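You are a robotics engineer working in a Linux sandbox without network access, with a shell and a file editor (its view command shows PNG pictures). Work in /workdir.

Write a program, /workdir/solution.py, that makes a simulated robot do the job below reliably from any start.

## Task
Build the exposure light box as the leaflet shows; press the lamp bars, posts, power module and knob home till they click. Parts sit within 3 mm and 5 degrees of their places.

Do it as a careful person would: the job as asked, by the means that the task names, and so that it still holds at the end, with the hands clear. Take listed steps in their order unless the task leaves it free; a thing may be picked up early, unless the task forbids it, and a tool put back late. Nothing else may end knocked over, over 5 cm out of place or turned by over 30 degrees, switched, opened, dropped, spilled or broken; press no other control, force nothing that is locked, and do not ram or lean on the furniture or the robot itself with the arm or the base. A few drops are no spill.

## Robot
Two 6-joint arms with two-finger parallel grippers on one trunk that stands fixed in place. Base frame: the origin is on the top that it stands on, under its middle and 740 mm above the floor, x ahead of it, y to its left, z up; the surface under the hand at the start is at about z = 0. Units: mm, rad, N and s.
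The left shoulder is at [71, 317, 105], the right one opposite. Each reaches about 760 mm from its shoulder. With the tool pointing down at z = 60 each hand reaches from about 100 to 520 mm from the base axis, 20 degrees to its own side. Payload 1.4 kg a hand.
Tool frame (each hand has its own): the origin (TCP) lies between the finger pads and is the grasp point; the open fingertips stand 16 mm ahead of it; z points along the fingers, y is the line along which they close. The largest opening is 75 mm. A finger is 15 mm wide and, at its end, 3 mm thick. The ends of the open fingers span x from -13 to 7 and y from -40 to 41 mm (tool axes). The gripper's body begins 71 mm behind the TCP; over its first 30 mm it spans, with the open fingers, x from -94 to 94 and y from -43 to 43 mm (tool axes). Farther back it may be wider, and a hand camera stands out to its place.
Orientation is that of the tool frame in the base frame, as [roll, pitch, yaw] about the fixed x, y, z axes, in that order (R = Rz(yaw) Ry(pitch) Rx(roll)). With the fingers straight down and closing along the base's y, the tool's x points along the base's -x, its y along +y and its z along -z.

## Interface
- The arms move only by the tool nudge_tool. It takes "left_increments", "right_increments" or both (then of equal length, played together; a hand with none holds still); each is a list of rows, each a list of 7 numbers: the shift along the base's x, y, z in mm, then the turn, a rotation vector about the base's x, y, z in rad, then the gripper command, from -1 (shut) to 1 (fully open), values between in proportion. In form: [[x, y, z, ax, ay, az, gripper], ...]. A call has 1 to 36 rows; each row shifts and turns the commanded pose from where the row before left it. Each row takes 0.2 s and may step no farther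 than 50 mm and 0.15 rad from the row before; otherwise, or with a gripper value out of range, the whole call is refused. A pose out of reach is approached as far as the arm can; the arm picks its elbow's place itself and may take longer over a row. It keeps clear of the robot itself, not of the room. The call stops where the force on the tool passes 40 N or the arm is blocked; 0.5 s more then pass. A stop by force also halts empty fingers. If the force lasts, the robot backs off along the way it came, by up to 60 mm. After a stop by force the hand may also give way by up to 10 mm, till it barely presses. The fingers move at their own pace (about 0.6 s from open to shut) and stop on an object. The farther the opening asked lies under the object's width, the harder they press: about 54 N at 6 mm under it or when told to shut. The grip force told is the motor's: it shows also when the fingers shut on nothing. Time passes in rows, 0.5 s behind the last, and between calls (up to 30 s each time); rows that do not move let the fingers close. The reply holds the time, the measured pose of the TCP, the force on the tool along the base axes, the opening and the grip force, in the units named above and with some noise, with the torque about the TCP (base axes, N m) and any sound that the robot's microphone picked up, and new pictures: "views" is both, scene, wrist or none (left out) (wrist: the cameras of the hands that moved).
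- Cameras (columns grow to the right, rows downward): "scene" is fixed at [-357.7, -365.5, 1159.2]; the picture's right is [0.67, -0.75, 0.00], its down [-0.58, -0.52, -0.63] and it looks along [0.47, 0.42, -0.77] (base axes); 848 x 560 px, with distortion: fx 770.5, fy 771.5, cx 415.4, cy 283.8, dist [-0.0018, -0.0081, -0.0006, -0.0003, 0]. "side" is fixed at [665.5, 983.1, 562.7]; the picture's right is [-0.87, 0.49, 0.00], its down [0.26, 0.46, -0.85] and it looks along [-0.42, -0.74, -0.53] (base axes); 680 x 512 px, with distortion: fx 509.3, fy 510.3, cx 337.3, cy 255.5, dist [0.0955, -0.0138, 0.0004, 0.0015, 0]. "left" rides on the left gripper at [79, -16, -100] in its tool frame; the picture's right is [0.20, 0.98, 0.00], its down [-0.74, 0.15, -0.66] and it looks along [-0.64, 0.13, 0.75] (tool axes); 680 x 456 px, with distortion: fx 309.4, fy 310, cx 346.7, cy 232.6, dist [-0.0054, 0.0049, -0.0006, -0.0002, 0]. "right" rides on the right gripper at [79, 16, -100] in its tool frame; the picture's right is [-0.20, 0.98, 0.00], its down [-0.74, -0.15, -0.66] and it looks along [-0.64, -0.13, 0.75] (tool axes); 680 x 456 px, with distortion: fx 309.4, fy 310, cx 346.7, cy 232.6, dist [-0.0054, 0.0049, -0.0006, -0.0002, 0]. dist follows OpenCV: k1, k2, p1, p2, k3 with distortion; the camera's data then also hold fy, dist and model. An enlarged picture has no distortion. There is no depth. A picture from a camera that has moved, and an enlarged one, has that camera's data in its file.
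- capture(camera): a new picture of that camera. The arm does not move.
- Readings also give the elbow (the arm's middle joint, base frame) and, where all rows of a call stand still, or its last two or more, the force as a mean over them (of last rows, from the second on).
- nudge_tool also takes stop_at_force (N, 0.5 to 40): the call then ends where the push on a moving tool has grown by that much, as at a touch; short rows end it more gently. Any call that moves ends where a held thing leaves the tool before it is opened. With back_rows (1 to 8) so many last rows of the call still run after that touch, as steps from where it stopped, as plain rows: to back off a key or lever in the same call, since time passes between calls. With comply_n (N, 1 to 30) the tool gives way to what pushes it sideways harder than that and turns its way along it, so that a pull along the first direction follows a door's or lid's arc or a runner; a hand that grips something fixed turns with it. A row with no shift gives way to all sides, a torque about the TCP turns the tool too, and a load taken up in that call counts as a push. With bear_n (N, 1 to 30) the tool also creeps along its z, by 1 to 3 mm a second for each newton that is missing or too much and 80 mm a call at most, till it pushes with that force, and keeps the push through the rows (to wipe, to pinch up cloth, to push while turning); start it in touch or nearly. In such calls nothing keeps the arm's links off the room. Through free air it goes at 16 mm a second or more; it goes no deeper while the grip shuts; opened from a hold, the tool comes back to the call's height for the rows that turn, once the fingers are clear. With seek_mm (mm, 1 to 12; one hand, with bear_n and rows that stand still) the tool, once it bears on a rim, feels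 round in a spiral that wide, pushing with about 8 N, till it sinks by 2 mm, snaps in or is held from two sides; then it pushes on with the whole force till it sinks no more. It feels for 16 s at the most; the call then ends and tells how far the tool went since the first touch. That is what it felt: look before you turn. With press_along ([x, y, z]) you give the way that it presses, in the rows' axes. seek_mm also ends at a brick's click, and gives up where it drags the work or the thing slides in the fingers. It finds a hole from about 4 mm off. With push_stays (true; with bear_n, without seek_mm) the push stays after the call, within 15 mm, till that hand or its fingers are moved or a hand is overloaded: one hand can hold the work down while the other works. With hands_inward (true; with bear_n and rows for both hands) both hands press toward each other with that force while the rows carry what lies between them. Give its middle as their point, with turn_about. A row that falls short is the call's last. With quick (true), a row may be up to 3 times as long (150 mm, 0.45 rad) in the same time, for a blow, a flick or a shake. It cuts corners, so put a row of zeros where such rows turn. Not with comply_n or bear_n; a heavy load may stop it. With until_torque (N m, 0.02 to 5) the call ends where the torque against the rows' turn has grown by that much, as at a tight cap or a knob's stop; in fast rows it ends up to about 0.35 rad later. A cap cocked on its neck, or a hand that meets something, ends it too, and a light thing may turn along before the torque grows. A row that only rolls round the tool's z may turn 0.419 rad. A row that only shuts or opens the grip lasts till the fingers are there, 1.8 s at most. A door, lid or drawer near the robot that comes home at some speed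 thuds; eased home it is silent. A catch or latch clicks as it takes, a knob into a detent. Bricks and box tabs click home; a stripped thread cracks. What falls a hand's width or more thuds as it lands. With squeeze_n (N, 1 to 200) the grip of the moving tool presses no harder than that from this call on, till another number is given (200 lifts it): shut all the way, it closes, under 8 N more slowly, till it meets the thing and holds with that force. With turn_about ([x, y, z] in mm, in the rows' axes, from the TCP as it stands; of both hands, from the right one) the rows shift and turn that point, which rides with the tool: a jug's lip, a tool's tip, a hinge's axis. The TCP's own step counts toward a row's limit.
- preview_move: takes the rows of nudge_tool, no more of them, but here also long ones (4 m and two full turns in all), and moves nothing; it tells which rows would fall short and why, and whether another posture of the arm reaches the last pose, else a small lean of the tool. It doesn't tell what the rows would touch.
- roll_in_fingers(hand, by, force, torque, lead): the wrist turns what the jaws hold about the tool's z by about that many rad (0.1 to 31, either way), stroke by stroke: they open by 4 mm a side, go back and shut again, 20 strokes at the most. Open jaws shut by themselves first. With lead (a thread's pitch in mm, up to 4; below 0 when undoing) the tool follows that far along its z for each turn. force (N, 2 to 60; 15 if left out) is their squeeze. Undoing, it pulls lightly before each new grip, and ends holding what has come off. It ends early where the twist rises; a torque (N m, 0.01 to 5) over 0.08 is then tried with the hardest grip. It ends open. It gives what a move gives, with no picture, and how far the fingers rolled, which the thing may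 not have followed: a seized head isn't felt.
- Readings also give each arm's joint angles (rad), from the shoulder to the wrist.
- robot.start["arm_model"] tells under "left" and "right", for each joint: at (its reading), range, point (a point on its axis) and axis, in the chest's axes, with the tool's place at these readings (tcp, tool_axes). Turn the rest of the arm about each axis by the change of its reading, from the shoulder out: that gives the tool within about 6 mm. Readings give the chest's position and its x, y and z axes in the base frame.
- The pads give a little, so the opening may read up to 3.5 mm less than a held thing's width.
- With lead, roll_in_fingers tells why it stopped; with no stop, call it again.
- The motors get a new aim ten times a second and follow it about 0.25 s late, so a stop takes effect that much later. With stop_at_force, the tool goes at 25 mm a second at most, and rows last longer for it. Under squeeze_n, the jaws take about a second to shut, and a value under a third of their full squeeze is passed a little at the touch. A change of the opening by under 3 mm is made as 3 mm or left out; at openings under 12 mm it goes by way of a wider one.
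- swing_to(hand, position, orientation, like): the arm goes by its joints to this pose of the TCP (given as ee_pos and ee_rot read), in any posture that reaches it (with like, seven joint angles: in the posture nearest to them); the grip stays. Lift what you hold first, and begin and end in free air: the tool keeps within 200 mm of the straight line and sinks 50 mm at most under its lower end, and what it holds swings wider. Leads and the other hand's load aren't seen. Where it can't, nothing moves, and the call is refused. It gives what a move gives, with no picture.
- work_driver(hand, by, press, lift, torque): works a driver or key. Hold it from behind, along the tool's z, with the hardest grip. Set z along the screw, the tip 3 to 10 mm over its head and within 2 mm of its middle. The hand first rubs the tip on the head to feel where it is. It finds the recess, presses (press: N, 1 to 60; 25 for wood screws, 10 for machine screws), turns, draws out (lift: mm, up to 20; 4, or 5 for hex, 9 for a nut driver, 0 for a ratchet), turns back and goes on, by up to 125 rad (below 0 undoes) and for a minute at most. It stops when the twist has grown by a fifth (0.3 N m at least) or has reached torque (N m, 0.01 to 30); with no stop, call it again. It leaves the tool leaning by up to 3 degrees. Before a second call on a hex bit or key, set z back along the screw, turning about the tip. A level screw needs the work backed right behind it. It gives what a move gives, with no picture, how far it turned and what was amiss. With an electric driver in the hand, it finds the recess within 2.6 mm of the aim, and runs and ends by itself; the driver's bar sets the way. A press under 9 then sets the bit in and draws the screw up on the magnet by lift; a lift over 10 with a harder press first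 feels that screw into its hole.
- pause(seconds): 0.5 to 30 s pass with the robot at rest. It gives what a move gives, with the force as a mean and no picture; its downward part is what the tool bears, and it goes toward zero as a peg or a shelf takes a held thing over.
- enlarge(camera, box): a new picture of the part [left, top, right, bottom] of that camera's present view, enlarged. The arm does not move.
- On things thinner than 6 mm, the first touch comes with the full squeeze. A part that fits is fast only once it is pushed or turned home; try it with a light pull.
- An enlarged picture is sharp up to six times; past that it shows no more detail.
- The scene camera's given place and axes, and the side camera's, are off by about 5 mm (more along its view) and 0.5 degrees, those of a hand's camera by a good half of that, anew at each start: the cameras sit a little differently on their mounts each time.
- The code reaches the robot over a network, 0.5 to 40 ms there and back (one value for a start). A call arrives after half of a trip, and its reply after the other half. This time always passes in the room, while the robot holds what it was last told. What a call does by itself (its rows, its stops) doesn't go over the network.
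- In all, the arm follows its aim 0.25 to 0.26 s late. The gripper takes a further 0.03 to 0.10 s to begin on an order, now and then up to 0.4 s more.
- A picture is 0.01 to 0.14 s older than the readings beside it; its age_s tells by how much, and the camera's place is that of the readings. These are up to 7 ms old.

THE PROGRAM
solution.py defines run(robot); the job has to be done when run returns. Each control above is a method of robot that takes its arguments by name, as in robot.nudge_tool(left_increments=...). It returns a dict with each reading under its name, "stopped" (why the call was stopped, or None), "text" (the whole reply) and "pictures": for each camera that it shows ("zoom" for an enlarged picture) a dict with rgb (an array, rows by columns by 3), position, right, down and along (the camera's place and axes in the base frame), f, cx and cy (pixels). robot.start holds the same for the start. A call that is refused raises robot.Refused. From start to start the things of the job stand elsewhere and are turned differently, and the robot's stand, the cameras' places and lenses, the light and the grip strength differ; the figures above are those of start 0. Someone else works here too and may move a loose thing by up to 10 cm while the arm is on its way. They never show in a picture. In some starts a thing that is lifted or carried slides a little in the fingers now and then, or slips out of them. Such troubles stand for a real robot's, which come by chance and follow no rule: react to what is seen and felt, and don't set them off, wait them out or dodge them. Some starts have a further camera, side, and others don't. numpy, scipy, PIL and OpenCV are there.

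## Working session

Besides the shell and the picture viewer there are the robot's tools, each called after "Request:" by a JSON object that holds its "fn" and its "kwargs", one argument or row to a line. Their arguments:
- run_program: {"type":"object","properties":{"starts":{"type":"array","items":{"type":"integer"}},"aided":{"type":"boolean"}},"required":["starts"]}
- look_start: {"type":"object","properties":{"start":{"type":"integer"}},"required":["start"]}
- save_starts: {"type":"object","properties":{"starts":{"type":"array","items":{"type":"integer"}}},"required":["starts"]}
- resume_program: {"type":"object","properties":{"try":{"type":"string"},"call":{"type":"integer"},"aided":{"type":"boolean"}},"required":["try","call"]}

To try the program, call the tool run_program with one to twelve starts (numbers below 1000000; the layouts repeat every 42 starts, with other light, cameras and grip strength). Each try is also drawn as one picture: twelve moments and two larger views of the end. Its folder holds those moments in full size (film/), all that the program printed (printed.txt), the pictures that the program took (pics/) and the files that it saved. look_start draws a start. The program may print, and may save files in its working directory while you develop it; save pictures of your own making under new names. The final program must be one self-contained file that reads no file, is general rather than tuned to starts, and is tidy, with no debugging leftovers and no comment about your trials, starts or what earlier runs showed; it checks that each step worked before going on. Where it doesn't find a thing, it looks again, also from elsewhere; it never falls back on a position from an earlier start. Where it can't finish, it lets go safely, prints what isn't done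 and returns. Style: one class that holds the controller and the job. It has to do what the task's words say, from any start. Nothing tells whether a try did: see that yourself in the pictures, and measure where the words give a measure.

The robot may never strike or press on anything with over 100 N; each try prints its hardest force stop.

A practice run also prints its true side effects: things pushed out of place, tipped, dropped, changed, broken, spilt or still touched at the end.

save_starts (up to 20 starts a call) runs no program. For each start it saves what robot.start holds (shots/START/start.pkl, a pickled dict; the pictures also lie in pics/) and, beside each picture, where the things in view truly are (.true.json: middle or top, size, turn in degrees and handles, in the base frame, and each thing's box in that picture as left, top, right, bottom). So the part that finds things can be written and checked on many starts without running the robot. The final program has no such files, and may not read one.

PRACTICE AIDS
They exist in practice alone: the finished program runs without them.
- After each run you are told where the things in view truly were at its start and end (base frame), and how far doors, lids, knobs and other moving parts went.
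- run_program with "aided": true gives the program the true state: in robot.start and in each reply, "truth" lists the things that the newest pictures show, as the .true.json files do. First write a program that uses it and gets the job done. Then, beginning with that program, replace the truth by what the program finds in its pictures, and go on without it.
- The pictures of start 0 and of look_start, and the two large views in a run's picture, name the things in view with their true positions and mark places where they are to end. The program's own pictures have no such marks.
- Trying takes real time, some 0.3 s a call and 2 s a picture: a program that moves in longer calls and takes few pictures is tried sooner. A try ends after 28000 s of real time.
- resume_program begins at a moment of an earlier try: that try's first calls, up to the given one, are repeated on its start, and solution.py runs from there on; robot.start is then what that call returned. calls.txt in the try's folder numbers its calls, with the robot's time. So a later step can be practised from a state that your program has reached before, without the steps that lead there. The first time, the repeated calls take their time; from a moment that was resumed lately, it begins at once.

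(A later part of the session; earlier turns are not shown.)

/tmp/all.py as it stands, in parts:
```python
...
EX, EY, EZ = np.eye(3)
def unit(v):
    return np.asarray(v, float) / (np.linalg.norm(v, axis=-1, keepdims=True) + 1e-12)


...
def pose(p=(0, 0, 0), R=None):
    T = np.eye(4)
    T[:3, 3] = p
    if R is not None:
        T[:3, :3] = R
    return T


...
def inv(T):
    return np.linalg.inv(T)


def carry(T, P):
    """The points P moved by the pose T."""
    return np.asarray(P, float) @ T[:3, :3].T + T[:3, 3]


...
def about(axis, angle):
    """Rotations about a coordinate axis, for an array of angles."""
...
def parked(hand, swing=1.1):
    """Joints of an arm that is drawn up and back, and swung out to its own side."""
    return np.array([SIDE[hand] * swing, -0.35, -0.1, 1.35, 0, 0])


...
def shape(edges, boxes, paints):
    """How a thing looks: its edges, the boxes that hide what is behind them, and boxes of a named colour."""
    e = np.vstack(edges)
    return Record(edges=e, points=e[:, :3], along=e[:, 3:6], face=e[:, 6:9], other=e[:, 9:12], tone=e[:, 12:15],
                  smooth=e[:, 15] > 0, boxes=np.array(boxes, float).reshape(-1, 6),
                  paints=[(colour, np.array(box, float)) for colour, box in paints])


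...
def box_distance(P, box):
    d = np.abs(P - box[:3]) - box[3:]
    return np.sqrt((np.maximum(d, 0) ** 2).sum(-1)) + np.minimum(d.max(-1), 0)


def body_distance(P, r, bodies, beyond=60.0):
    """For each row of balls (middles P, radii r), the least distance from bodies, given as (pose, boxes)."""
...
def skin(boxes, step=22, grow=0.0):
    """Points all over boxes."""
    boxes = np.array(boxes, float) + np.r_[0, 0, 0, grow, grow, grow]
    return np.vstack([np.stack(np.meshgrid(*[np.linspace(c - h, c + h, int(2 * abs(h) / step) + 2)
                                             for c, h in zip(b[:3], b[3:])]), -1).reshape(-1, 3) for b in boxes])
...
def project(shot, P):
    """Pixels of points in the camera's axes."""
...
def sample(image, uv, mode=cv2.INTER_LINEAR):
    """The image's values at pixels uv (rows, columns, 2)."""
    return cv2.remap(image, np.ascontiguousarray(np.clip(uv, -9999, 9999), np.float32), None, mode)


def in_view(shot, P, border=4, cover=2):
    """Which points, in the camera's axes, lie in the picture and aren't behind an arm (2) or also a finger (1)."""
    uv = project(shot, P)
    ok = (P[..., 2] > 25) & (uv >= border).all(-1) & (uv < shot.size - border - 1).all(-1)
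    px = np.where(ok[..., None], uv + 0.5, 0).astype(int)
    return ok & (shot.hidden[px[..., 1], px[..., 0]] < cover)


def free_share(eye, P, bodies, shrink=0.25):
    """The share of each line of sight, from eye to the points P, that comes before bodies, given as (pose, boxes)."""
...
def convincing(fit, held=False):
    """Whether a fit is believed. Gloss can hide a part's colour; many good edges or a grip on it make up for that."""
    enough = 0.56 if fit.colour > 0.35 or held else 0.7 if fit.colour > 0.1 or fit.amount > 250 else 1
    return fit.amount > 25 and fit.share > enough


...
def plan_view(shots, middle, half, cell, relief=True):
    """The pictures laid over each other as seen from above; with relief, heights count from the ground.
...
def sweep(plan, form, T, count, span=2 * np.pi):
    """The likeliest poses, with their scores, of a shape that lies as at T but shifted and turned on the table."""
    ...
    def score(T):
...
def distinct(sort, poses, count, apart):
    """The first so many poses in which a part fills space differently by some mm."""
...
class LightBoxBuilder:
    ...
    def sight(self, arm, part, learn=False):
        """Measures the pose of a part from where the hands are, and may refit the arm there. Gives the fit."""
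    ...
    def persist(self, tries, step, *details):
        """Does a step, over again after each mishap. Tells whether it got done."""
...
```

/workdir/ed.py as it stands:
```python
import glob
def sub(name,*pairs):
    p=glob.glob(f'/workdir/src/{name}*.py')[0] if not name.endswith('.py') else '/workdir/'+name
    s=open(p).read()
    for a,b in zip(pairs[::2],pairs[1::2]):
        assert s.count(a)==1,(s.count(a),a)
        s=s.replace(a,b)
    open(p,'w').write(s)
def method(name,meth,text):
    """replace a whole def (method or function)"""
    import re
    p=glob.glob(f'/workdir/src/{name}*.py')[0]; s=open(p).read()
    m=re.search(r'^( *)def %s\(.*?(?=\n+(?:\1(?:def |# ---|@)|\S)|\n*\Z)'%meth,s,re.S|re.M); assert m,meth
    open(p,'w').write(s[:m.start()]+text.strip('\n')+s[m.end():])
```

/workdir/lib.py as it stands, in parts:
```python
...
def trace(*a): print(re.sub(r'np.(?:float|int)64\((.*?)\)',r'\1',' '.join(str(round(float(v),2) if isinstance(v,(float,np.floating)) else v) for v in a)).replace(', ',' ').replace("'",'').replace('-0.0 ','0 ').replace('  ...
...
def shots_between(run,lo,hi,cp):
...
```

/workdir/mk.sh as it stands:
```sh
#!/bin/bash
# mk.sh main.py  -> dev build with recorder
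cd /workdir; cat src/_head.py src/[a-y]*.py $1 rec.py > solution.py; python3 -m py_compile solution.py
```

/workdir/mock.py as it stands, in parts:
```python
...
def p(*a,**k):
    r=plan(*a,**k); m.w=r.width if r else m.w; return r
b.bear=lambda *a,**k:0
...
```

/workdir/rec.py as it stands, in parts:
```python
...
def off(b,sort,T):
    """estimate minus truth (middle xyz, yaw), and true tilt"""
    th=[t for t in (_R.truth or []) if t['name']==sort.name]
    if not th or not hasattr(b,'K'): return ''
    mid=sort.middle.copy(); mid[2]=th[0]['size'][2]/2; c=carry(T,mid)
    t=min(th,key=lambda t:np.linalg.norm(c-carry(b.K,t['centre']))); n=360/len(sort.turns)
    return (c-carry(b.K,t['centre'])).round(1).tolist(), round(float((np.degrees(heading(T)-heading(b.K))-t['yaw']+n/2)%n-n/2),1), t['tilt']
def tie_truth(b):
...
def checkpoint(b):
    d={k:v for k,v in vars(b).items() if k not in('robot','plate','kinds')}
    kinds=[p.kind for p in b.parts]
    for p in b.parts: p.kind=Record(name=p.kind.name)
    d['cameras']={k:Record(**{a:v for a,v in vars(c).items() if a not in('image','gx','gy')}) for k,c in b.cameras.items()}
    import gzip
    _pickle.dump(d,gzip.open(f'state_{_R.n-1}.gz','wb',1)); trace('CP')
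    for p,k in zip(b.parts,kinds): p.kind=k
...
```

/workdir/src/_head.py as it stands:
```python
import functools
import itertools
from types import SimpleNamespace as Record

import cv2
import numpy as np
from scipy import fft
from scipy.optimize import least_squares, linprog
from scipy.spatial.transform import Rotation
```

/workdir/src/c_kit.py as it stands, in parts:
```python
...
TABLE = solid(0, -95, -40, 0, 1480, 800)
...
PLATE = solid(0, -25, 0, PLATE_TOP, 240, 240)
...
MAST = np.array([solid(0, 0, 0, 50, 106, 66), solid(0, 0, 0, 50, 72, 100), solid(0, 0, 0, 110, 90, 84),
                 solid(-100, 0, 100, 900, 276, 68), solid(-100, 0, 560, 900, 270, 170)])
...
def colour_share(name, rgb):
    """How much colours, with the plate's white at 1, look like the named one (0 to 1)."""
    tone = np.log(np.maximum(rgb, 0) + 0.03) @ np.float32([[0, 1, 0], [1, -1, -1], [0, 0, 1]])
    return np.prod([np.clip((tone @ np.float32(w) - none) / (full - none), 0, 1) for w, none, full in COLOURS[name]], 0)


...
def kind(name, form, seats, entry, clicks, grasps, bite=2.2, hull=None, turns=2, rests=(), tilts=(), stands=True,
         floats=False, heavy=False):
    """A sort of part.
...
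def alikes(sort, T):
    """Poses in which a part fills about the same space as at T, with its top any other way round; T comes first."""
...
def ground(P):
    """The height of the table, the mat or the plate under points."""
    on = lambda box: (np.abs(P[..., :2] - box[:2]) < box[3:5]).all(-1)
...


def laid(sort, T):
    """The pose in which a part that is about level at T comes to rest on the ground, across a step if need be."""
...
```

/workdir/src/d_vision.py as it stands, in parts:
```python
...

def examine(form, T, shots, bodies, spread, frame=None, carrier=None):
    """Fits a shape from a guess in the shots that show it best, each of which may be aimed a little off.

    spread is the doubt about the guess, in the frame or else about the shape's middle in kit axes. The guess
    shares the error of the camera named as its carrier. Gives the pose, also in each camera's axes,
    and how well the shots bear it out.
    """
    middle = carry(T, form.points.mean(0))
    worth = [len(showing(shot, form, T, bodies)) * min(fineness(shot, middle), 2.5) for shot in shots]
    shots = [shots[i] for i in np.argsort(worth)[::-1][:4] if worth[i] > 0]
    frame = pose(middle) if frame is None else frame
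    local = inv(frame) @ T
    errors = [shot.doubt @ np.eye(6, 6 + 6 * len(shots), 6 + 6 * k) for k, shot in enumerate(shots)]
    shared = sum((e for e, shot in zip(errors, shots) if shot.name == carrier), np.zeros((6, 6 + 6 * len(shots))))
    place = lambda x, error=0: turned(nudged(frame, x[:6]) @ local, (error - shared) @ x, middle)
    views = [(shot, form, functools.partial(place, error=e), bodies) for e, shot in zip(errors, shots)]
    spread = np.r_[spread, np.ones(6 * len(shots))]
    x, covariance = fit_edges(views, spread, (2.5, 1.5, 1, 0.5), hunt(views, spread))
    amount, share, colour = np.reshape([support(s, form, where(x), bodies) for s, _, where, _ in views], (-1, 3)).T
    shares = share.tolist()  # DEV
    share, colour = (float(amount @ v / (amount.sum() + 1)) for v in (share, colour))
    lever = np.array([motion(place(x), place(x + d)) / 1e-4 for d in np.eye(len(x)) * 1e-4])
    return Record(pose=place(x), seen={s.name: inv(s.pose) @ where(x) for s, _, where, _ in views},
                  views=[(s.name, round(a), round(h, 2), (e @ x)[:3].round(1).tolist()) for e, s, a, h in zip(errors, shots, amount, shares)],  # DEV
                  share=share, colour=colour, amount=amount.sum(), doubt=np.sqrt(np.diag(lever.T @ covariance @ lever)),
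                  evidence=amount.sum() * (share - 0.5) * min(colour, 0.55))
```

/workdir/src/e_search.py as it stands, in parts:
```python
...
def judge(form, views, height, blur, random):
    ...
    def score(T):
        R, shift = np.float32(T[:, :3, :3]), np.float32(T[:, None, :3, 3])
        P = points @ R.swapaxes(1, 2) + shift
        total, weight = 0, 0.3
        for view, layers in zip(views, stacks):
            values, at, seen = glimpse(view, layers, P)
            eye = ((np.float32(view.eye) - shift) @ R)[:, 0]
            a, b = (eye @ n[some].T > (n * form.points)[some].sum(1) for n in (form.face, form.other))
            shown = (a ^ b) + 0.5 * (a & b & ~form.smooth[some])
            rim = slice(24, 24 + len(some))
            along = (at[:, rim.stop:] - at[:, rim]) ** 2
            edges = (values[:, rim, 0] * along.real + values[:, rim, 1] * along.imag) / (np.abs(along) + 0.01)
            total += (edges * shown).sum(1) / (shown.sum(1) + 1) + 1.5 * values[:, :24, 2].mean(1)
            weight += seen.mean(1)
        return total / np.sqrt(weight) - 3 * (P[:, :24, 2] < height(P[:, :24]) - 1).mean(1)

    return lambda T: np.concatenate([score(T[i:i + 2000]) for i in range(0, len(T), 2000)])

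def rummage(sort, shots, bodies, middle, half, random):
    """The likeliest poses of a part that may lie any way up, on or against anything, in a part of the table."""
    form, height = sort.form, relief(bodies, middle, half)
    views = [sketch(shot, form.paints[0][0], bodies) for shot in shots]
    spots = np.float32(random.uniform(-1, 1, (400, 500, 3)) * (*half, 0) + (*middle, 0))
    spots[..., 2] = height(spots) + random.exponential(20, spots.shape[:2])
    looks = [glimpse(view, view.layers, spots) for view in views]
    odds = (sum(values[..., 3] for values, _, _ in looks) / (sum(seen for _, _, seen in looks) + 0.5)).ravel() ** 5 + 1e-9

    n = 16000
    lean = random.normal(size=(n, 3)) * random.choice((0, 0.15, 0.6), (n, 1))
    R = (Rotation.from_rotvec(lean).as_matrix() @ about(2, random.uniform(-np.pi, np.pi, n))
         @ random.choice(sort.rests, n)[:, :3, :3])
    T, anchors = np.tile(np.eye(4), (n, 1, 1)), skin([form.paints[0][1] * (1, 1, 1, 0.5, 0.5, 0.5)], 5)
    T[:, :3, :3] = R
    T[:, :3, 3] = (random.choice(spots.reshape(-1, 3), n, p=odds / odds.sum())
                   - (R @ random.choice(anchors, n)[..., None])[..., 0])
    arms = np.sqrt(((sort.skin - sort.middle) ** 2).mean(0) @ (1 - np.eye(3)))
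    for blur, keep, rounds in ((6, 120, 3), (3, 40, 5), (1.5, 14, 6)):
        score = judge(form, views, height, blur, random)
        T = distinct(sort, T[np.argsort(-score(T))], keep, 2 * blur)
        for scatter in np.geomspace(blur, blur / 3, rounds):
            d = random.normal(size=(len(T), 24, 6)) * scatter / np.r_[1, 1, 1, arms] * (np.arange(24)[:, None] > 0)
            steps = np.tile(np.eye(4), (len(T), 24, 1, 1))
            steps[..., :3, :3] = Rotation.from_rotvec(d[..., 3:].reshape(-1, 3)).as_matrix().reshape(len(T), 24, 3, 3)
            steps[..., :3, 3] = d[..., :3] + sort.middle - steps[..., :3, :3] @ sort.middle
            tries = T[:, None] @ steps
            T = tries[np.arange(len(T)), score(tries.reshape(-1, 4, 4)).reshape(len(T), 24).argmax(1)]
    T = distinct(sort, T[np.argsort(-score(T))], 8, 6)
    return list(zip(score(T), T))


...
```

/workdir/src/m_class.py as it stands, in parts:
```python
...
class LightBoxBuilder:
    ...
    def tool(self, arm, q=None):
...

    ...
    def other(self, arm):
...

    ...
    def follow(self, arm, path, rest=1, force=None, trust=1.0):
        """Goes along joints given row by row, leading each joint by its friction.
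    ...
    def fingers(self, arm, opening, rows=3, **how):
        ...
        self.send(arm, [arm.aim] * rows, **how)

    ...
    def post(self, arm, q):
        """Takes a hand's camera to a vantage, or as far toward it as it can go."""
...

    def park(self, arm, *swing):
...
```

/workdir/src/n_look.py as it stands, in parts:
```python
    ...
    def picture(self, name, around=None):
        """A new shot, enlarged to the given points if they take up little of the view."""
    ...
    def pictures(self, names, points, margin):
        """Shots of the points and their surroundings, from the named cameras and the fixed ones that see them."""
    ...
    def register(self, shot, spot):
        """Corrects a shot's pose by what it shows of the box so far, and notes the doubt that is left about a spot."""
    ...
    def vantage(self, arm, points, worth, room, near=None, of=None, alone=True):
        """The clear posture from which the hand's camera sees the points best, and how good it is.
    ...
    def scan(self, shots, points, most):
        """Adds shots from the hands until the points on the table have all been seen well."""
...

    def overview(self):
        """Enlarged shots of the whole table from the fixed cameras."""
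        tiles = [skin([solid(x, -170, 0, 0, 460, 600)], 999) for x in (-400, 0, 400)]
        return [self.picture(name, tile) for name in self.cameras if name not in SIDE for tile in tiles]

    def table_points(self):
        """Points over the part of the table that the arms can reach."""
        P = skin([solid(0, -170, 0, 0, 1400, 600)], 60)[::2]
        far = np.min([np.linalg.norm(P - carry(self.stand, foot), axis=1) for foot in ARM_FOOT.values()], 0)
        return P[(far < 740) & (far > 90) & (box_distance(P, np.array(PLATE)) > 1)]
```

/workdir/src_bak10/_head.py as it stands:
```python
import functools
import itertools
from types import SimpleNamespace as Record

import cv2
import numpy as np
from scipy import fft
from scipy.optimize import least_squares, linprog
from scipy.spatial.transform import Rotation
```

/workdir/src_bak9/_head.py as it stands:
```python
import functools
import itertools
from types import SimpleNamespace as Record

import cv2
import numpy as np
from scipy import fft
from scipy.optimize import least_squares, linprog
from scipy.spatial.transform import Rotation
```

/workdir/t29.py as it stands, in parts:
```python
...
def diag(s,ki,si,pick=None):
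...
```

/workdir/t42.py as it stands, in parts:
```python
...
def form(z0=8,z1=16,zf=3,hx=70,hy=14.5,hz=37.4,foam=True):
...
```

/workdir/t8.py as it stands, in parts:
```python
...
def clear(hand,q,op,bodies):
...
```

View /workdir/m1.png

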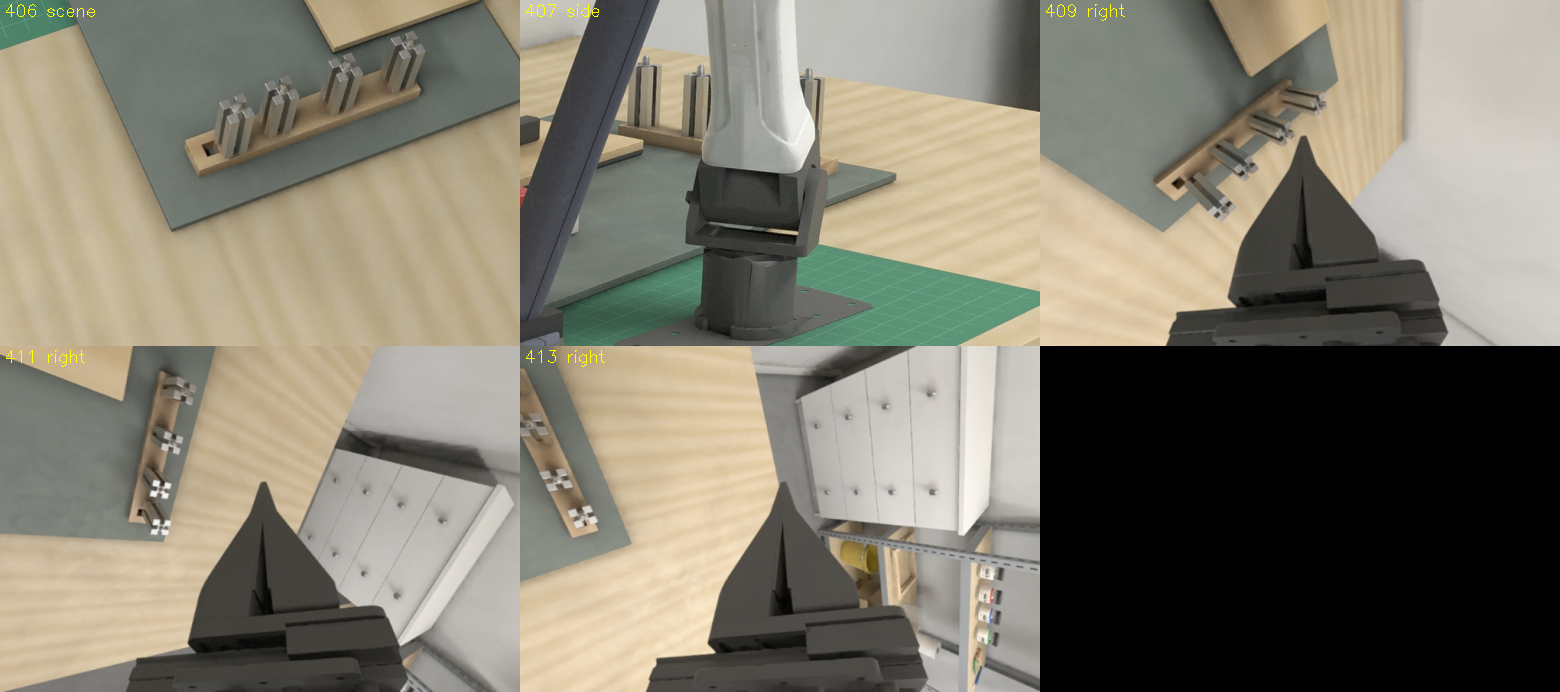

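```bash
cd /workdir && cat > src_patch.py <<'E'
from ed import *
method('e_s','sketch','''
def sketch(shot, colour, bodies, alike):
    """A shot redrawn without distortion at about 1 mm a pixel, leaving out the known bodies that look alike.

    Gives its projection matrix, its pixels per mm, the depth to which the view is free, and four layers:
    the edges' doubled direction (two layers), their strength, and the share of a colour.
    """
    eye, centre = shot.pose[:3, 3], shot.pose[:3, :3] @ np.r_[(shot.size / 2 - shot.centre) / shot.focal, 1]
    fine = shot.focal[0] * max(-centre[2], 0.3) / eye[2]
    step = max(fine, 1)
    uv = np.dstack(np.meshgrid(*[np.arange(0, n, step) for n in shot.size]))
    rays = np.dstack([(uv - shot.centre) / shot.focal, np.ones(uv.shape[:2])]) * 3000
    rgb = sample(cv2.GaussianBlur(shot.image, (0, 0), 0.4 * step), project(shot, rays)) / shot.white
    slope = (cv2.Scharr(np.log(rgb + 0.08), -1, 1, 0) + 1j * cv2.Scharr(np.log(rgb + 0.08), -1, 0, 1)) / 32
    few, seen = carry(shot.pose, rays[1::3, 1::3]), in_view(shot, rays, 4 + 2 * step, 1)
    free, new = (cv2.resize(free_share(eye, few.reshape(-1, 3), *which).reshape(few.shape[:2]), seen.shape[::-1],
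                            interpolation=cv2.INTER_NEAREST) for which in ((bodies,), (alike, -2)))
    known = (new < 1) & (new <= free)
    edges = -(slope ** 2).sum(2) / ((np.abs(slope) ** 2).sum(2) + 0.004) * seen * (1 - 0.7 * known)
    share = np.where(seen & ~known, np.minimum(colour_share(colour, rgb), 0.7), 0.3)
    lens = np.vstack([np.c_[np.diag(shot.focal), shot.centre] / step, EZ])
    return Record(matrix=np.float32(lens @ inv(shot.pose)[:3]), eye=eye, scale=fine / step,
                  depth=np.float32(3000 * free * seen),
                  layers=np.dstack([edges.real, edges.imag, np.abs(edges), share]).astype(np.float32))
''')
sub('e_s',"""        return total / np.sqrt(weight) - 3 * (P[:, :24, 2] < height(P[:, :24]) - 1).mean(1)
""","""        above = P[..., 2] - height(P)
        return total / np.sqrt(weight) - 3 * (above[:, :24] < -1).mean(1) - 0.1 * (above.min(1) / blur - 2).clip(0)
""",
"def rummage(sort, shots, bodies, middle, half, random):","def rummage(sort, shots, bodies, alike, middle, half, random):",
"sketch(shot, form.paints[0][0], bodies) for","sketch(shot, form.paints[0][0], bodies, alike) for",
"""    T = distinct(sort, T[np.argsort(-score(T))], 8, 6)
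    return list(zip(score(T), T))""","""    return T[np.argsort(-score(T))]""",
"T = distinct(sort, T[np.argsort(-score(T))], keep, 2 * blur)","T = T[np.argsort(-score(T))]\n        T = np.r_[distinct(sort, T, keep, 2 * blur), distinct(sort, T, keep // 2, 35)]")
method('o_f','vacant','''
    def vacant(self, form, T, overlap=0.0):
        """Whether a shape at pose T is on the table, with no more than a share of it in anything that is known."""
        P = carry(T, skin(form.boxes, 12, -2))
        inside = body_distance(P[:, None], 0, self.bodies()) < np.where(P[:, 2] > ground(P) + 1, -0.5, -6)
        return box_distance(T[:3, 3] * (1, 1, 0), np.array(TABLE)) < 1 and inside.mean() <= overlap
''')
method('o_f','find','''
    def make_out(self, sort, shots, middle, half):
        """Fits of a part that may lie any way in an area of the table, the best first."""
        bodies, colour, plan = self.bodies(), sort.form.paints[0][0], plan_view(shots, middle, half, 4)
        alike = [(p.pose, np.array([box])) for p in self.parts if p.pose is not None
                 for name, box in p.kind.form.paints if name == colour] + [(self.stand, MAST)]
        level = sorted((found for rest in sort.rests for found in sweep(plan, sort.form, rest, 6, np.pi)),
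                       key=lambda found: -found[0])
        level = [T for T in (laid(sort, T) for _, T in level) if self.vacant(sort.form, T)][:3]
        anyhow = rummage(sort, shots, bodies, alike, middle, half, self.random)
        guesses = [*level, *distinct(sort, anyhow, 3, 4), *distinct(sort, anyhow, 4, 35)[1:]]
        fits = [refine(sort, T, shots, bodies) for T in guesses]
        trace('make out', sort.name, len(shots), [(round(f.share, 2), round(f.evidence), carry(f.pose, sort.middle).round().tolist()) for f in fits])
        return sorted((fit for fit in fits if self.vacant(sort.form, fit.pose, 0.2)), key=credit, reverse=True)

    def study(self, part, T):
        """Looks from all sides at what seems to be a part at pose T, and gives the part its pose if it is."""
        sort, middle = part.kind, carry(T, part.kind.middle)
        shots = self.surround(part, carry(T, skin(sort.hull[:4], 70, 22)), 3)
        for best in self.make_out(sort, shots, middle[:2], [40 + 0.5 * np.ptp(sort.skin)] * 2)[:1]:
            fits = [refine(sort, guess, shots, self.bodies()) for guess in alikes(sort, best.pose)]
            fit = max([best, *fits], key=credit)
            trace('study', [round(f.evidence) for f in fits], fit.share, fit.colour, fit.views, fit.pose[2, :3], 'true', off(self, sort, fit.pose))
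            if convincing(fit):
                part.pose, part.studied = fit.pose, True

    def find(self, part):
        """Looks for a part, first round where it last was, and then all over the table."""
        sort, areas = part.kind, [((0, -130), (720, 380))] * 2
        part.last, part.pose, part.seen_by = part.last if part.pose is None else part.pose, None, None
        if part.last is not None:
            areas[:0] = [(carry(part.last, sort.middle)[:2], [r + 0.5 * np.ptp(sort.skin)] * 2) for r in (105, 220)]
        self.headroom = 65
        for middle, half in areas:
            points = self.table_points()
            points = points[(np.abs(points[:, :2] - middle) < half).all(1)]
            shots = self.surround(part, points, 3) if half[0] < 700 else self.scan(self.overview(), points, 9)
            leads = [fit.pose for fit in self.make_out(sort, shots, middle, half)]
            for T in distinct(sort, np.reshape(leads, (-1, 4, 4)), 2, 35):
                self.study(part, T)
                if part.pose is not None:
                    self.headroom = 0
                    return
        raise RuntimeError(f'a {sort.name} was not found')
''')
sub('d_v',"""def examine(""","""def refine(sort, T, shots, bodies):
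    \"\"\"Fits a part from a rough guess, which may also be taken to lie with one of its short axes level.\"\"\"
    reach = np.sqrt(((sort.skin - sort.middle) ** 2).mean(0) @ (1 - np.eye(3)))
    up = np.roll(T[2, :3], -reach.argmin())
    roll = (np.arctan2(up[2], up[1]) + np.pi / 4) % (np.pi / 2) - np.pi / 4
    frames = [T @ pose(sort.middle, about(reach.argmin(), angle)) for angle in [roll] + [0.0] * int(abs(roll) > 0.05)]
    return max((examine(sort.form, frame @ pose(-sort.middle), shots, bodies, 2.5 / np.r_[1, 1, 1, reach + 8], frame)
                for frame in frames), key=credit)


def examine(""")
sub('n_look',"""    def overview(self):""","""    def surround(self, part, points, count):
        \"\"\"Shots of points round a part from the fixed cameras, and from the hands from so many sides.\"\"\"
        for arm in sorted(self.arms.values(), key=lambda arm: -self.tool(arm)[2, 3]):
            arm.grip = -0.7
            self.post(arm, parked(arm.name))
        shots, middle = self.pictures([], points, 0), points.mean(0)
        lines = [-EZ]

        def worth(q, seen, sight):
            far, line = np.linalg.norm(sight.mean(1), axis=1), unit(sight.mean(1))
            apart = np.linalg.norm(line[:, None] - lines, axis=2).min(1)
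            return seen.mean(1) ** 3 * (apart + 0.1) * np.clip(-line[:, 2], 0, 0.7) ** 2 / np.maximum(far, 240)

        for _ in range(count):
            (q, _), arm = max(((self.vantage(arm, points, worth, 40, of=part), arm) for arm in self.arms.values()),
                              key=lambda option: option[0][1])
            self.park(self.other(arm))
            self.post(arm, q)
            shots.append(self.register(self.picture(arm.name, points), middle))
            lines.append(unit(middle - shots[-1].pose[:3, 3]))
        return shots

    def overview(self):""",
"""        return P[(far < 740) & (far > 90) & (box_distance(P, np.array(PLATE)) > 1)]""",
"""        return (P + np.outer(ground(P), EZ))[(far < 740) & (far > 90)]""")
sub('rec.py',"    for p in b.parts:\n        if p.seat","    for p in b.parts:\n        vars(p).setdefault('last',None); vars(p).setdefault('studied',False)\n        if p.seat")
E
python3 src_patch.py; cat > t55.py <<'E'
from lib import *
import time,sys
def test(run,lo,hi,cp,name,half=(200,200),middle=None,n=2):
    b,S=shots_between(run,lo,hi,cp); t=time.time(); sort=next(k for k in b.kinds if k.name==name); p=b.in_work
    if middle is None: middle=(p.pose if p.pose is not None else p.last)[:2,3]
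    p.pose=None; F=b.make_out(sort,S,middle,half); trace(run,name,len(S),'shots',time.time()-t)
    for f in F[:n]: trace('  ',carry(f.pose,sort.middle).round(),f.pose[2,:3],'fit',f.share,f.colour,round(f.evidence),off(b,sort,f.pose))
if __name__=='__main__':
    test('026_start46',405,411,400,'corner post'); test('026_start46',413,420,400,'corner post')
    test('026_start44',880,887,834,'long wall',middle=(0,80)); test('026_start44',889,896,834,'long wall',middle=(0,80))
    test('026_start44',897,921,834,'long wall',(720,380),(0,-130))
    test('026_start70',188,196,182,'lamp bar')
E
python3 t55.py
```

```text
make out corner post 4 [(0.05 -4 [627.0 -35.0 10.0]) (0.05 -3 [628.0 -62.0 10.0]) (0.05 -8 [445.0 -370.0 10.0]) (0.65 22 [403.0 -166.0 57.0]) (0.82 49 [403.0 -165.0 63.0]) (0.6 15 [405.0 -167.0 53.0]) (0.29 -35 [374.0 -124.0 21.0]) (0.27 -32 [427.0 -165.0 32.0]) (0.19 -57 [391.0 -154.0 33.0])]
026_start46 corner post 4 shots 6.44
   [ 403. -165.   63.] [-0.  0.  1.] fit 0.82 0.86 49 ([0.9 -0.1 -0.6] 0.2 0)
   [ 403. -166.   57.] [-0.  0.  1.] fit 0.65 0.88 22 ([0.7 -0.3 -7.0] -0.2 0)
make out corner post 5 [(0.26 -67 [435.0 -139.0 18.0]) (0.24 -74 [435.0 -142.0 19.0]) (0.27 -65 [436.0 -119.0 18.0]) (0.28 -27 [407.0 -165.0 57.0]) (0.28 -61 [435.0 -130.0 17.0]) (0.21 -58 [436.0 -128.0 26.0]) (0.28 -61 [435.0 -130.0 17.0]) (0.21 -82 [388.0 -152.0 35.0]) (0.24 -67 [416.0 -155.0 78.0])]
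026_start46 corner post 5 shots 8.67
   [ 407. -165.   57.] [0.   0.01 1.  ] fit 0.28 0.87 -27 ([4.8 0.1 -6.8] 43.8 0)
   [ 435. -130.   17.] [-0.16  0.99  0.05] fit 0.28 0.6 -61 ([40.3 -7.3 -34.5] 0.3 0)
make out long wall 4 [(0.4 -16 [-142.0 -27.0 40.0]) (0.46 -8 [-149.0 -21.0 36.0]) (0.71 29 [-147.0 6.0 23.0]) (0.57 13 [-132.0 -20.0 30.0]) (0.6 14 [-132.0 -15.0 35.0]) (0.66 20 [-134.0 -42.0 30.0]) (0.55 7 [-138.0 -47.0 45.0]) (0.74 53 [-7.0 86.0 92.0]) (0.47 -7 [32.0 105.0 39.0])]
026_start44 long wall 4 shots 8.53
   [-7. 86. 92.] [-0.34 -0.01  0.94] fit 0.74 0.66 53 ([-2.2 1.3 -0.9] 0.4 19)
   [-147.    6.   23.] [-0.  1. -0.] fit 0.71 0.5 29 ([-143.0 -78.5 -70.1] -87.6 19)
make out long wall 5 [(0.6 17 [-131.0 -32.0 37.0]) (0.48 -5 [-131.0 -36.0 38.0]) (0.57 13 [-150.0 8.0 26.0]) (0.71 36 [7.0 89.0 87.0]) (0.77 71 [-3.0 86.0 91.0]) (0.44 -12 [5.0 86.0 91.0]) (0.49 -2 [42.0 94.0 68.0]) (0.44 -14 [-38.0 104.0 55.0]) (0.42 -18 [6.0 110.0 65.0])]
026_start44 long wall 5 shots 7.06
   [-3. 86. 91.] [-0.32 -0.02  0.95] fit 0.77 0.92 71 ([1.4 1.8 -2.3] -0.3 19)
   [ 7. 89. 87.] [-0.33  0.09 -0.94] fit 0.71 0.86 36 ([11.9 3.8 -5.6] 0 19)
make out long wall 14 [(0.33 -31 [-28.0 -166.0 39.0]) (0.7 25 [-148.0 8.0 23.0]) (0.68 23 [-146.0 8.0 23.0]) (0.53 4 [28.0 92.0 77.0]) (0.65 19 [7.0 85.0 79.0]) (0.53 4 [34.0 93.0 73.0]) (0.48 -2 [41.0 99.0 46.0]) (0.35 -29 [-9.0 88.0 71.0]) (0.49 -2 [-150.0 -39.0 25.0])]
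026_start44 long wall 14 shots 19.51
   [-148.    8.   23.] [-0.    1.   -0.01] fit 0.7 0.52 25 ([-143.2 -77.2 -70.2] -87.6 19)
   [-146.    8.   23.] [-0.   -1.    0.01] fit 0.68 0.51 23 ([-141.2 -76.6 -70.4] -87.6 19)
make out lamp bar 5 [(0.84 46 [544.0 -81.0 8.0]) (0.55 10 [545.0 -81.0 7.0]) (0.72 38 [546.0 -79.0 10.0]) (0.67 25 [546.0 -76.0 7.0]) (0.61 18 [547.0 -79.0 8.0]) (0.66 27 [542.0 -86.0 12.0]) (0.34 -36 [540.0 -82.0 26.0]) (0.31 -25 [516.0 -129.0 32.0]) (0.28 -16 [538.0 -86.0 64.0])]
026_start70 lamp bar 5 shots 7.26
   [544. -81.   8.] [-0.   -0.01 -1.  ] fit 0.84 0.83 46 ([-1.8 -2.4 0.3] -0.3 0)
   [546. -79.  10.] [-0.    1.   -0.04] fit 0.72 0.88 38 ([0.5 -0.6 2.4] -0.8 0)
```

```bash
cd /workdir && cat > e12.py <<'E'


DROPS={'lamp bar':2,'power module':1,'timer knob':1,'corner post':2,'long wall':1}
STEPS=11
def run(robot):
    """practice only: lets parts fall on purpose, to exercise the recovery"""
    B=LightBoxBuilder; b=B(robot); rng=np.random.default_rng(int(abs(robot.start['left_ee_pos'][0]*10+robot.start['pictures']['scene']['f']*100)))
    left=dict(DROPS); follow=B.follow; hit=[]
    def fol(b,arm,path,rest=1,force=None,trust=1.0):
        p=arm.part; who=__import__('sys')._getframe(1).f_code.co_name
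        if p and who=='travel' and left.get(p.kind.name) and not any(p is h for h in hit) and arm.source.pose[2,2]>.8:
            left[p.kind.name]-=1; hit.append(p); k=int(rng.uniform(0.1,0.8)*min(len(path),14))+1
            follow(b,arm,path[:k],0,0); arm.grip=float(min(1,2*(arm.width+10)/75-1)); follow(b,arm,path[k-1:k+2],1,0); b.fingers(arm,0,5)
            trace('DROP',p.kind.name,p.pose[:3,3].round()); raise RuntimeError('dropped')
        return follow(b,arm,path,rest,force,trust)
    B.follow=fol
    b.persist(2,b.find_plate); b.persist(3,b.survey); tie_truth(b)
    for sort,seat in [(sort, seat) for sort in b.kinds for seat in sort.seats][:STEPS]:
        if not b.persist(5,b.fill,sort,seat):
            trace('GIVE UP',sort.name); print('gave up',sort.name); b.persist(2,b.withdraw)
            gone=next((p for p in b.parts if p.kind is sort and p.seat is None and (p.pose is None or p is b.in_work)),None)
            b.parts=[p for p in b.parts if p is not gone]
        for arm in b.arms.values(): arm.setbacks.clear()
E
sed -i 's/    r=plan(\*a,\*\*k); m.w=r.width if r else m.w; return r/    r=plan(*a,**k); m.w=(r.width if r.take or r.put else r.meeting.width) if r else m.w; return r\nfor p_ in b.parts: p_.studied=True/' mock.py; python3 mock.py 28 "plan air" MISHAP && ./mk.sh e12.py
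```

```text
33 plan air lamp bar 9.71 right [([0.0 5.0 8.0] [0 -1.0 0.0]) ([-44.0 0 13.0] [0.0 0 -1.0])] [0 0 0] [ 1.26 -0.13  0.52  0.6  -0.19 -1.76]
54 plan air lamp bar 9.83 right [([0.0 5.0 8.0] [0.2 -1.0 0.0]) ([-44.0 0 13.0] [0.0 0 -1.0])] [0 0 0] [ 1.16 -0.29  1.03 -0.16  0.19 -1.78]
61 plan air lamp bar 7.64 right [([0.0 5.0 8.0] [0.2 -1.0 -0.0]) ([-44.0 0 14.0] [0.0 0 -1.0])] None [ 1.23 -0.26  0.85  0.15  0.04 -1.78]
The light box is built.
28 ok 451 calls 805 s; cpu 88 6 detours
```

Request:
{"fn": "run_program", "kwargs": {
  "starts": [70,44,56,63,65,66],
  "aided": true
}}

```text
start 70: the program ran to its end; ended at 2542 s after 1345 calls; force stops 0; side effects: none; picture: runs/028_start70/film.png
truly, at the start (base frame, mm): short wall middle [252.0, 664.0, 41.0], turned -94.0 degrees; short wall middle [286.0, 662.0, 41.0], turned -94.0 degrees; long wall middle [320.0, 660.0, 41.0], turned -94.0 degrees; long wall middle [354.0, 657.0, 41.0], turned -94.0 degrees; glass top middle [472.0, 650.0, 17.0], turned -94.0 degrees; pressure lid middle [456.0, 105.0, 28.0], turned -94.0 degrees; lamp bar middle [354.0, -111.0, 14.0], turned -48.0 degrees; lamp bar middle [208.0, -88.0, 8.0], turned 6.0 degrees; lamp bar middle [91.0, 130.0, 8.0], turned 64.0 degrees; lamp bar middle [353.0, 116.0, 17.0], turned -94.0 degrees; corner post middle [245.0, -22.0, 52.0], turned -94.0 degrees; corner post middle [300.0, -26.0, 52.0], turned -94.0 degrees; corner post middle [355.0, -29.0, 52.0], turned -94.0 degrees; corner post middle [410.0, -32.0, 52.0], turned -94.0 degrees; power module middle [119.0, 583.0, 12.0], turned 166.0 degrees; timer knob middle [171.0, 160.0, 10.0], turned -99.0 degrees
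truly, at the end (base frame, mm): 
Mishap: dropped
Mishap: the lamp bar is not where it was
Mishap: the lamp bar is not made out in the fingers
Mishap: the lamp bar is not made out in the fingers
Mishap: the lamp bar is not made out in the fingers
gave up lamp bar
Looking from elsewhere: the left arm was stopped: row 1 (row 1: joint 4 at its end (1 is at the shoulder); short by 5.0 mm and 0.017 rad)
Mishap: dropped
Mishap: dropped
Mishap: the fingers do not get round the timer knob
Mishap: dropped
Mishap: dropped
Mishap: the left arm was stopped: stopped in row 5 (left hand): the held thing left the tool; the commanded pose is now the measured one
Mishap: dropped
Mishap: no arm can bring a corner post to its place
Mishap: no arm can bring a corner post to its place
Mishap: dropped
Mishap: the fingers missed the long wall

start 44: the program ran to its end; ended at 3598 s after 2236 calls; force stops 0; side effects: none; picture: runs/028_start44/film.png
truly, at the start (base frame, mm): short wall middle [225.0, 90.0, 41.0], turned -83.0 degrees; short wall middle [259.0, 94.0, 41.0], turned -83.0 degrees; long wall middle [293.0, 99.0, 41.0], turned -83.0 degrees; long wall middle [326.0, 103.0, 41.0], turned -83.0 degrees; glass top middle [443.0, 118.0, 17.0], turned -83.0 degrees; pressure lid middle [530.0, -420.0, 28.0], turned -83.0 degrees; lamp bar middle [520.0, -641.0, 8.0], turned 21.0 degrees; lamp bar middle [265.0, -471.0, 16.0], turned 16.0 degrees; lamp bar middle [384.0, -434.0, 17.0], turned -83.0 degrees; lamp bar middle [427.0, -428.0, 17.0], turned -83.0 degrees; corner post middle [347.0, -585.0, 52.0], turned -83.0 degrees; corner post middle [402.0, -578.0, 52.0], turned -83.0 degrees; corner post middle [456.0, -571.0, 52.0], turned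 -83.0 degrees; corner post middle [511.0, -564.0, 52.0], turned -83.0 degrees; power module middle [69.0, -103.0, 12.0], turned 38.0 degrees; timer knob middle [175.0, 13.0, 10.0], turned -153.0 degrees
truly, at the end (base frame, mm): short wall middle [226.0, 90.0, 41.0], turned -83.0 degrees; short wall middle [259.0, 95.0, 41.0], turned -83.0 degrees; long wall middle [553.0, -160.0, 63.0], turned 97.0 degrees; long wall middle [325.0, 103.0, 41.0], turned -83.0 degrees; glass top middle [444.0, 118.0, 17.0], turned -83.0 degrees; pressure lid middle [530.0, -420.0, 28.0], turned -83.0 degrees; lamp bar middle [455.0, -173.0, 36.0], turned -83.0 degrees; lamp bar middle [420.0, -177.0, 36.0], turned -83.0 degrees; lamp bar middle [389.0, -221.0, 41.0], turned -95.0 degrees; lamp bar middle [491.0, -168.0, 36.0], turned -83.0 degrees; corner post middle [405.0, -283.0, 65.0], turned 98.0 degrees; corner post middle [539.0, -56.0, 62.0], turned -83.0 degrees; corner post middle [566.0, -264.0, 62.0], turned -83.0 degrees; corner post middle [381.0, -76.0, 62.0], turned -83.0 degrees; power module middle [347.0, -131.0, 38.0], turned -83.0 degrees; timer knob middle [363.0, -255.0, 44.0], turned -132.0 degrees
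Mishap: dropped
Mishap: the lamp bar is not made out in the fingers
Mishap: the lamp bar is not made out in the fingers
Mishap: the lamp bar is not made out in the fingers
Mishap: the lamp bar does not go into its seat
gave up lamp bar
Mishap: no clear way for the right arm
Mishap: no clear way for the right arm
Mishap: no arm can bring a lamp bar to its place
Mishap: the lamp bar does not go into its seat
Mishap: the lamp bar does not go into its seat
Mishap: the lamp bar does not go into its seat
Mishap: dropped
gave up lamp bar
Mishap: the lamp bar did not go home
Mishap: dropped
Mishap: dropped
Mishap: dropped
Mishap: dropped
Mishap: the corner post does not go into its seat
Mishap: the corner post did not go home
Mishap: the corner post did not go home
Mishap: the corner post did not go home
Mishap: the corner post did not go home
Mishap: the corner post did not go home
Mishap: the corner post did not go home
gave up corner post
Mishap: dropped

start 56: the program ran to its end; ended at 2409 s after 1320 calls; force stops 0; side effects: none; picture: runs/028_start56/film.png
truly, at the start (base frame, mm): short wall middle [260.0, 455.0, 41.0], turned -93.0 degrees; short wall middle [294.0, 453.0, 41.0], turned -93.0 degrees; long wall middle [328.0, 451.0, 41.0], turned -93.0 degrees; long wall middle [362.0, 449.0, 41.0], turned -93.0 degrees; glass top middle [480.0, 442.0, 17.0], turned -93.0 degrees; pressure lid middle [464.0, -103.0, 28.0], turned -93.0 degrees; lamp bar middle [297.0, -368.0, 8.0], turned 133.0 degrees; lamp bar middle [273.0, -86.0, 17.0], turned -93.0 degrees; lamp bar middle [317.0, -89.0, 17.0], turned -93.0 degrees; lamp bar middle [119.0, -79.0, 8.0], turned -62.0 degrees; corner post middle [253.0, -230.0, 52.0], turned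 -93.0 degrees; corner post middle [308.0, -234.0, 52.0], turned -93.0 degrees; corner post middle [363.0, -237.0, 52.0], turned -93.0 degrees; corner post middle [418.0, -240.0, 52.0], turned -93.0 degrees; power module middle [263.0, 220.0, 21.0], turned -93.0 degrees; timer knob middle [196.0, 21.0, 15.0], turned 100.0 degrees
truly, at the end (base frame, mm): short wall middle [260.0, 455.0, 41.0], turned -93.0 degrees; short wall middle [294.0, 453.0, 41.0], turned -93.0 degrees; long wall middle [328.0, 451.0, 41.0], turned -93.0 degrees; long wall middle [534.0, 149.0, 63.0], turned 87.0 degrees; glass top middle [480.0, 442.0, 17.0], turned -93.0 degrees; pressure lid middle [464.0, -103.0, 28.0], turned -93.0 degrees; lamp bar middle [400.0, 156.0, 36.0], turned -94.0 degrees; lamp bar middle [472.0, 152.0, 36.0], turned -93.0 degrees; lamp bar middle [508.0, 150.0, 36.0], turned -93.0 degrees; lamp bar middle [436.0, 154.0, 36.0], turned -94.0 degrees; corner post middle [540.0, 253.0, 62.0], turned -4.0 degrees; corner post middle [527.0, 44.0, 62.0], turned 86.0 degrees; corner post middle [380.0, 263.0, 62.0], turned -3.0 degrees; corner post middle [368.0, 53.0, 62.0], turned -4.0 degrees; power module middle [338.0, 215.0, 38.0], turned -93.0 degrees; timer knob middle [166.0, 696.0, 10.0], turned 146.0 degrees
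Mishap: the lamp bar is not where it was
Mishap: dropped
Mishap: the left arm was stopped: stopped in row 6 (left hand): the held thing left the tool; the commanded pose is now the measured one
Mishap: dropped
Mishap: dropped
Mishap: the timer knob is not made out in the fingers
Mishap: the timer knob is not made out in the fingers
Mishap: the timer knob is not made out in the fingers
Mishap: the timer knob is not made out in the fingers
Mishap: the timer knob is not made out in the fingers
gave up timer knob
Mishap: no clear way for the left arm
Mishap: no clear way for the left arm
Mishap: the left arm was stopped: stopped in row 31 (left hand): the held thing left the tool; the commanded pose is now the measured one
Mishap: dropped
Mishap: dropped
Mishap: the left arm was stopped: stopped in row 11 (left hand): the held thing left the tool; the commanded pose is now the measured one
Mishap: dropped
Mishap: the long wall does not go into its seat

start 63: the program ran to its end; ended at 2285 s after 1102 calls; force stops 0; side effects: uv side0 is still touched; uv side1 is still touched; picture: runs/028_start63/film.png
truly, at the start (base frame, mm): short wall middle [271.0, 391.0, 41.0], turned -100.0 degrees; short wall middle [305.0, 385.0, 41.0], turned -100.0 degrees; long wall middle [338.0, 379.0, 41.0], turned -100.0 degrees; long wall middle [371.0, 373.0, 41.0], turned -100.0 degrees; glass top middle [487.0, 352.0, 17.0], turned -100.0 degrees; pressure lid middle [406.0, -187.0, 28.0], turned -100.0 degrees; lamp bar middle [135.0, -147.0, 15.0], turned -44.0 degrees; lamp bar middle [450.0, -454.0, 8.0], turned -59.0 degrees; lamp bar middle [263.0, -156.0, 17.0], turned -100.0 degrees; lamp bar middle [306.0, -164.0, 17.0], turned -100.0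 degrees; corner post middle [182.0, -289.0, 52.0], turned -100.0 degrees; corner post middle [236.0, -299.0, 52.0], turned -100.0 degrees; corner post middle [290.0, -309.0, 52.0], turned -100.0 degrees; corner post middle [344.0, -318.0, 52.0], turned -100.0 degrees; power module middle [246.0, 157.0, 21.0], turned -100.0 degrees; timer knob middle [272.0, 275.0, 19.0], turned -39.0 degrees
truly, at the end (base frame, mm): short wall middle [271.0, 391.0, 41.0], turned -100.0 degrees; short wall middle [305.0, 385.0, 41.0], turned -100.0 degrees; long wall middle [390.0, 296.0, 147.0], turned -99.0 degrees; long wall middle [371.0, 377.0, 156.0], turned -99.0 degrees; glass top middle [487.0, 352.0, 17.0], turned -100.0 degrees; pressure lid middle [406.0, -187.0, 28.0], turned -100.0 degrees; lamp bar middle [445.0, 65.0, 36.0], turned -100.0 degrees; lamp bar middle [410.0, 71.0, 36.0], turned 79.0 degrees; lamp bar middle [481.0, 58.0, 36.0], turned 80.0 degrees; lamp bar middle [374.0, 78.0, 36.0], turned -101.0 degrees; corner post middle [525.0, 157.0, 62.0], turned 79.0 degrees; corner post middle [330.0, -21.0, 62.0], turned -100.0 degrees; corner post middle [368.0, 186.0, 62.0], turned -101.0 degrees; corner post middle [487.0, -50.0, 62.0], turned 79.0 degrees; power module middle [338.0, 134.0, 47.0], turned -92.0 degrees; timer knob middle [297.0, 21.0, 44.0], turned -95.0 degrees
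Mishap: dropped
Mishap: dropped
Mishap: dropped
Mishap: no arm can bring a power module to its place
Mishap: no arm can bring a power module to its place
Mishap: no arm can bring a power module to its place
Mishap: no arm can bring a power module to its place
gave up power module
Mishap: dropped
Mishap: the timer knob is not where it was
Mishap: dropped
Mishap: dropped
Mishap: dropped
Mishap: the long wall is not made out in the fingers
Mishap: no clear way for the left arm
Mishap: no clear way for the left arm
Mishap: no clear way for the left arm
gave up long wall
Mishap: no clear way for the left arm
Mishap: no clear way for the left arm

start 65: the program ran to its end; ended at 2128 s after 1184 calls; force stops 0; side effects: none; picture: runs/028_start65/film.png
truly, at the start (base frame, mm): short wall middle [249.0, 429.0, 41.0], turned -95.0 degrees; short wall middle [283.0, 426.0, 41.0], turned -95.0 degrees; long wall middle [317.0, 423.0, 41.0], turned -95.0 degrees; long wall middle [351.0, 420.0, 41.0], turned -95.0 degrees; glass top middle [468.0, 409.0, 17.0], turned -95.0 degrees; pressure lid middle [437.0, -135.0, 28.0], turned -95.0 degrees; lamp bar middle [228.0, -350.0, 13.0], turned -145.0 degrees; lamp bar middle [180.0, -162.0, 17.0], turned 3.0 degrees; lamp bar middle [291.0, -117.0, 17.0], turned -95.0 degrees; lamp bar middle [335.0, -121.0, 17.0], turned -95.0 degrees; corner post middle [223.0, -257.0, 52.0], turned -95.0 degrees; corner post middle [278.0, -262.0, 52.0], turned -95.0 degrees; corner post middle [332.0, -266.0, 52.0], turned -95.0 degrees; corner post middle [387.0, -271.0, 52.0], turned -95.0 degrees; power module middle [142.0, -88.0, 12.0], turned 44.0 degrees; timer knob middle [137.0, 2.0, 10.0],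 turned -136.0 degrees
truly, at the end (base frame, mm): short wall middle [249.0, 429.0, 41.0], turned -95.0 degrees; short wall middle [281.0, 426.0, 41.0], turned -95.0 degrees; long wall middle [514.0, 113.0, 63.0], turned 85.0 degrees; long wall middle [350.0, 420.0, 41.0], turned -95.0 degrees; glass top middle [468.0, 409.0, 17.0], turned -95.0 degrees; pressure lid middle [437.0, -135.0, 28.0], turned -95.0 degrees; lamp bar middle [381.0, 126.0, 36.0], turned -95.0 degrees; lamp bar middle [417.0, 123.0, 36.0], turned -95.0 degrees; lamp bar middle [488.0, 116.0, 36.0], turned -95.0 degrees; lamp bar middle [453.0, 119.0, 36.0], turned -96.0 degrees; corner post middle [524.0, 219.0, 62.0], turned 175.0 degrees; corner post middle [364.0, 233.0, 62.0], turned -6.0 degrees; corner post middle [346.0, 24.0, 62.0], turned -5.0 degrees; corner post middle [505.0, 9.0, 62.0], turned -95.0 degrees; power module middle [320.0, 186.0, 38.0], turned -95.0 degrees; timer knob middle [309.0, 62.0, 44.0], turned 138.0 degrees
Mishap: dropped
Mishap: dropped
Mishap: dropped
Mishap: dropped
Mishap: dropped
Mishap: dropped
Mishap: dropped
Mishap: the left arm was stopped: stopped in row 8 (left hand): the held thing left the tool; the commanded pose is now the measured one

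start 66: the program ran to its end; ended at 1873 s after 1165 calls; force stops 0; side effects: none; picture: runs/028_start66/film.png
truly, at the start (base frame, mm): short wall middle [224.0, -4.0, 41.0], turned -83.0 degrees; short wall middle [258.0, 0.0, 41.0], turned -83.0 degrees; long wall middle [292.0, 4.0, 41.0], turned -83.0 degrees; long wall middle [326.0, 8.0, 41.0], turned -83.0 degrees; glass top middle [443.0, 22.0, 17.0], turned -83.0 degrees; pressure lid middle [525.0, -517.0, 28.0], turned -83.0 degrees; lamp bar middle [120.0, -562.0, 8.0], turned -167.0 degrees; lamp bar middle [335.0, -535.0, 17.0], turned -83.0 degrees; lamp bar middle [378.0, -529.0, 17.0], turned -83.0 degrees; lamp bar middle [422.0, -524.0, 17.0], turned -83.0 degrees; corner post middle [341.0, -680.0, 52.0], turned -83.0 degrees; corner post middle [395.0, -673.0, 52.0], turned -83.0 degrees; corner post middle [450.0, -667.0, 52.0], turned -83.0 degrees; corner post middle [505.0, -660.0, 52.0], turned -83.0 degrees; power module middle [118.0, -148.0, 12.0], turned -95.0 degrees; timer knob middle [185.0, -470.0, 10.0], turned 93.0 degrees
truly, at the end (base frame, mm): short wall middle [224.0, -4.0, 41.0], turned -83.0 degrees; short wall middle [258.0, 0.0, 41.0], turned -83.0 degrees; long wall middle [549.0, -256.0, 63.0], turned 97.0 degrees; long wall middle [326.0, 8.0, 41.0], turned -83.0 degrees; glass top middle [443.0, 22.0, 17.0], turned -83.0 degrees; pressure lid middle [525.0, -517.0, 28.0], turned -83.0 degrees; lamp bar middle [523.0, -260.0, 36.0], turned -83.0 degrees; lamp bar middle [488.0, -264.0, 36.0], turned -83.0 degrees; lamp bar middle [452.0, -269.0, 36.0], turned -83.0 degrees; lamp bar middle [416.0, -273.0, 36.0], turned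 -83.0 degrees; corner post middle [537.0, -153.0, 62.0], turned -83.0 degrees; corner post middle [562.0, -361.0, 62.0], turned 7.0 degrees; corner post middle [378.0, -172.0, 62.0], turned 8.0 degrees; corner post middle [403.0, -380.0, 62.0], turned 7.0 degrees; power module middle [344.0, -226.0, 38.0], turned -84.0 degrees; timer knob middle [359.0, -350.0, 44.0], turned -160.0 degrees
Mishap: dropped
Mishap: dropped
Mishap: dropped
Mishap: the power module is not where it was
Mishap: dropped
Mishap: dropped
Mishap: dropped
Mishap: dropped
```

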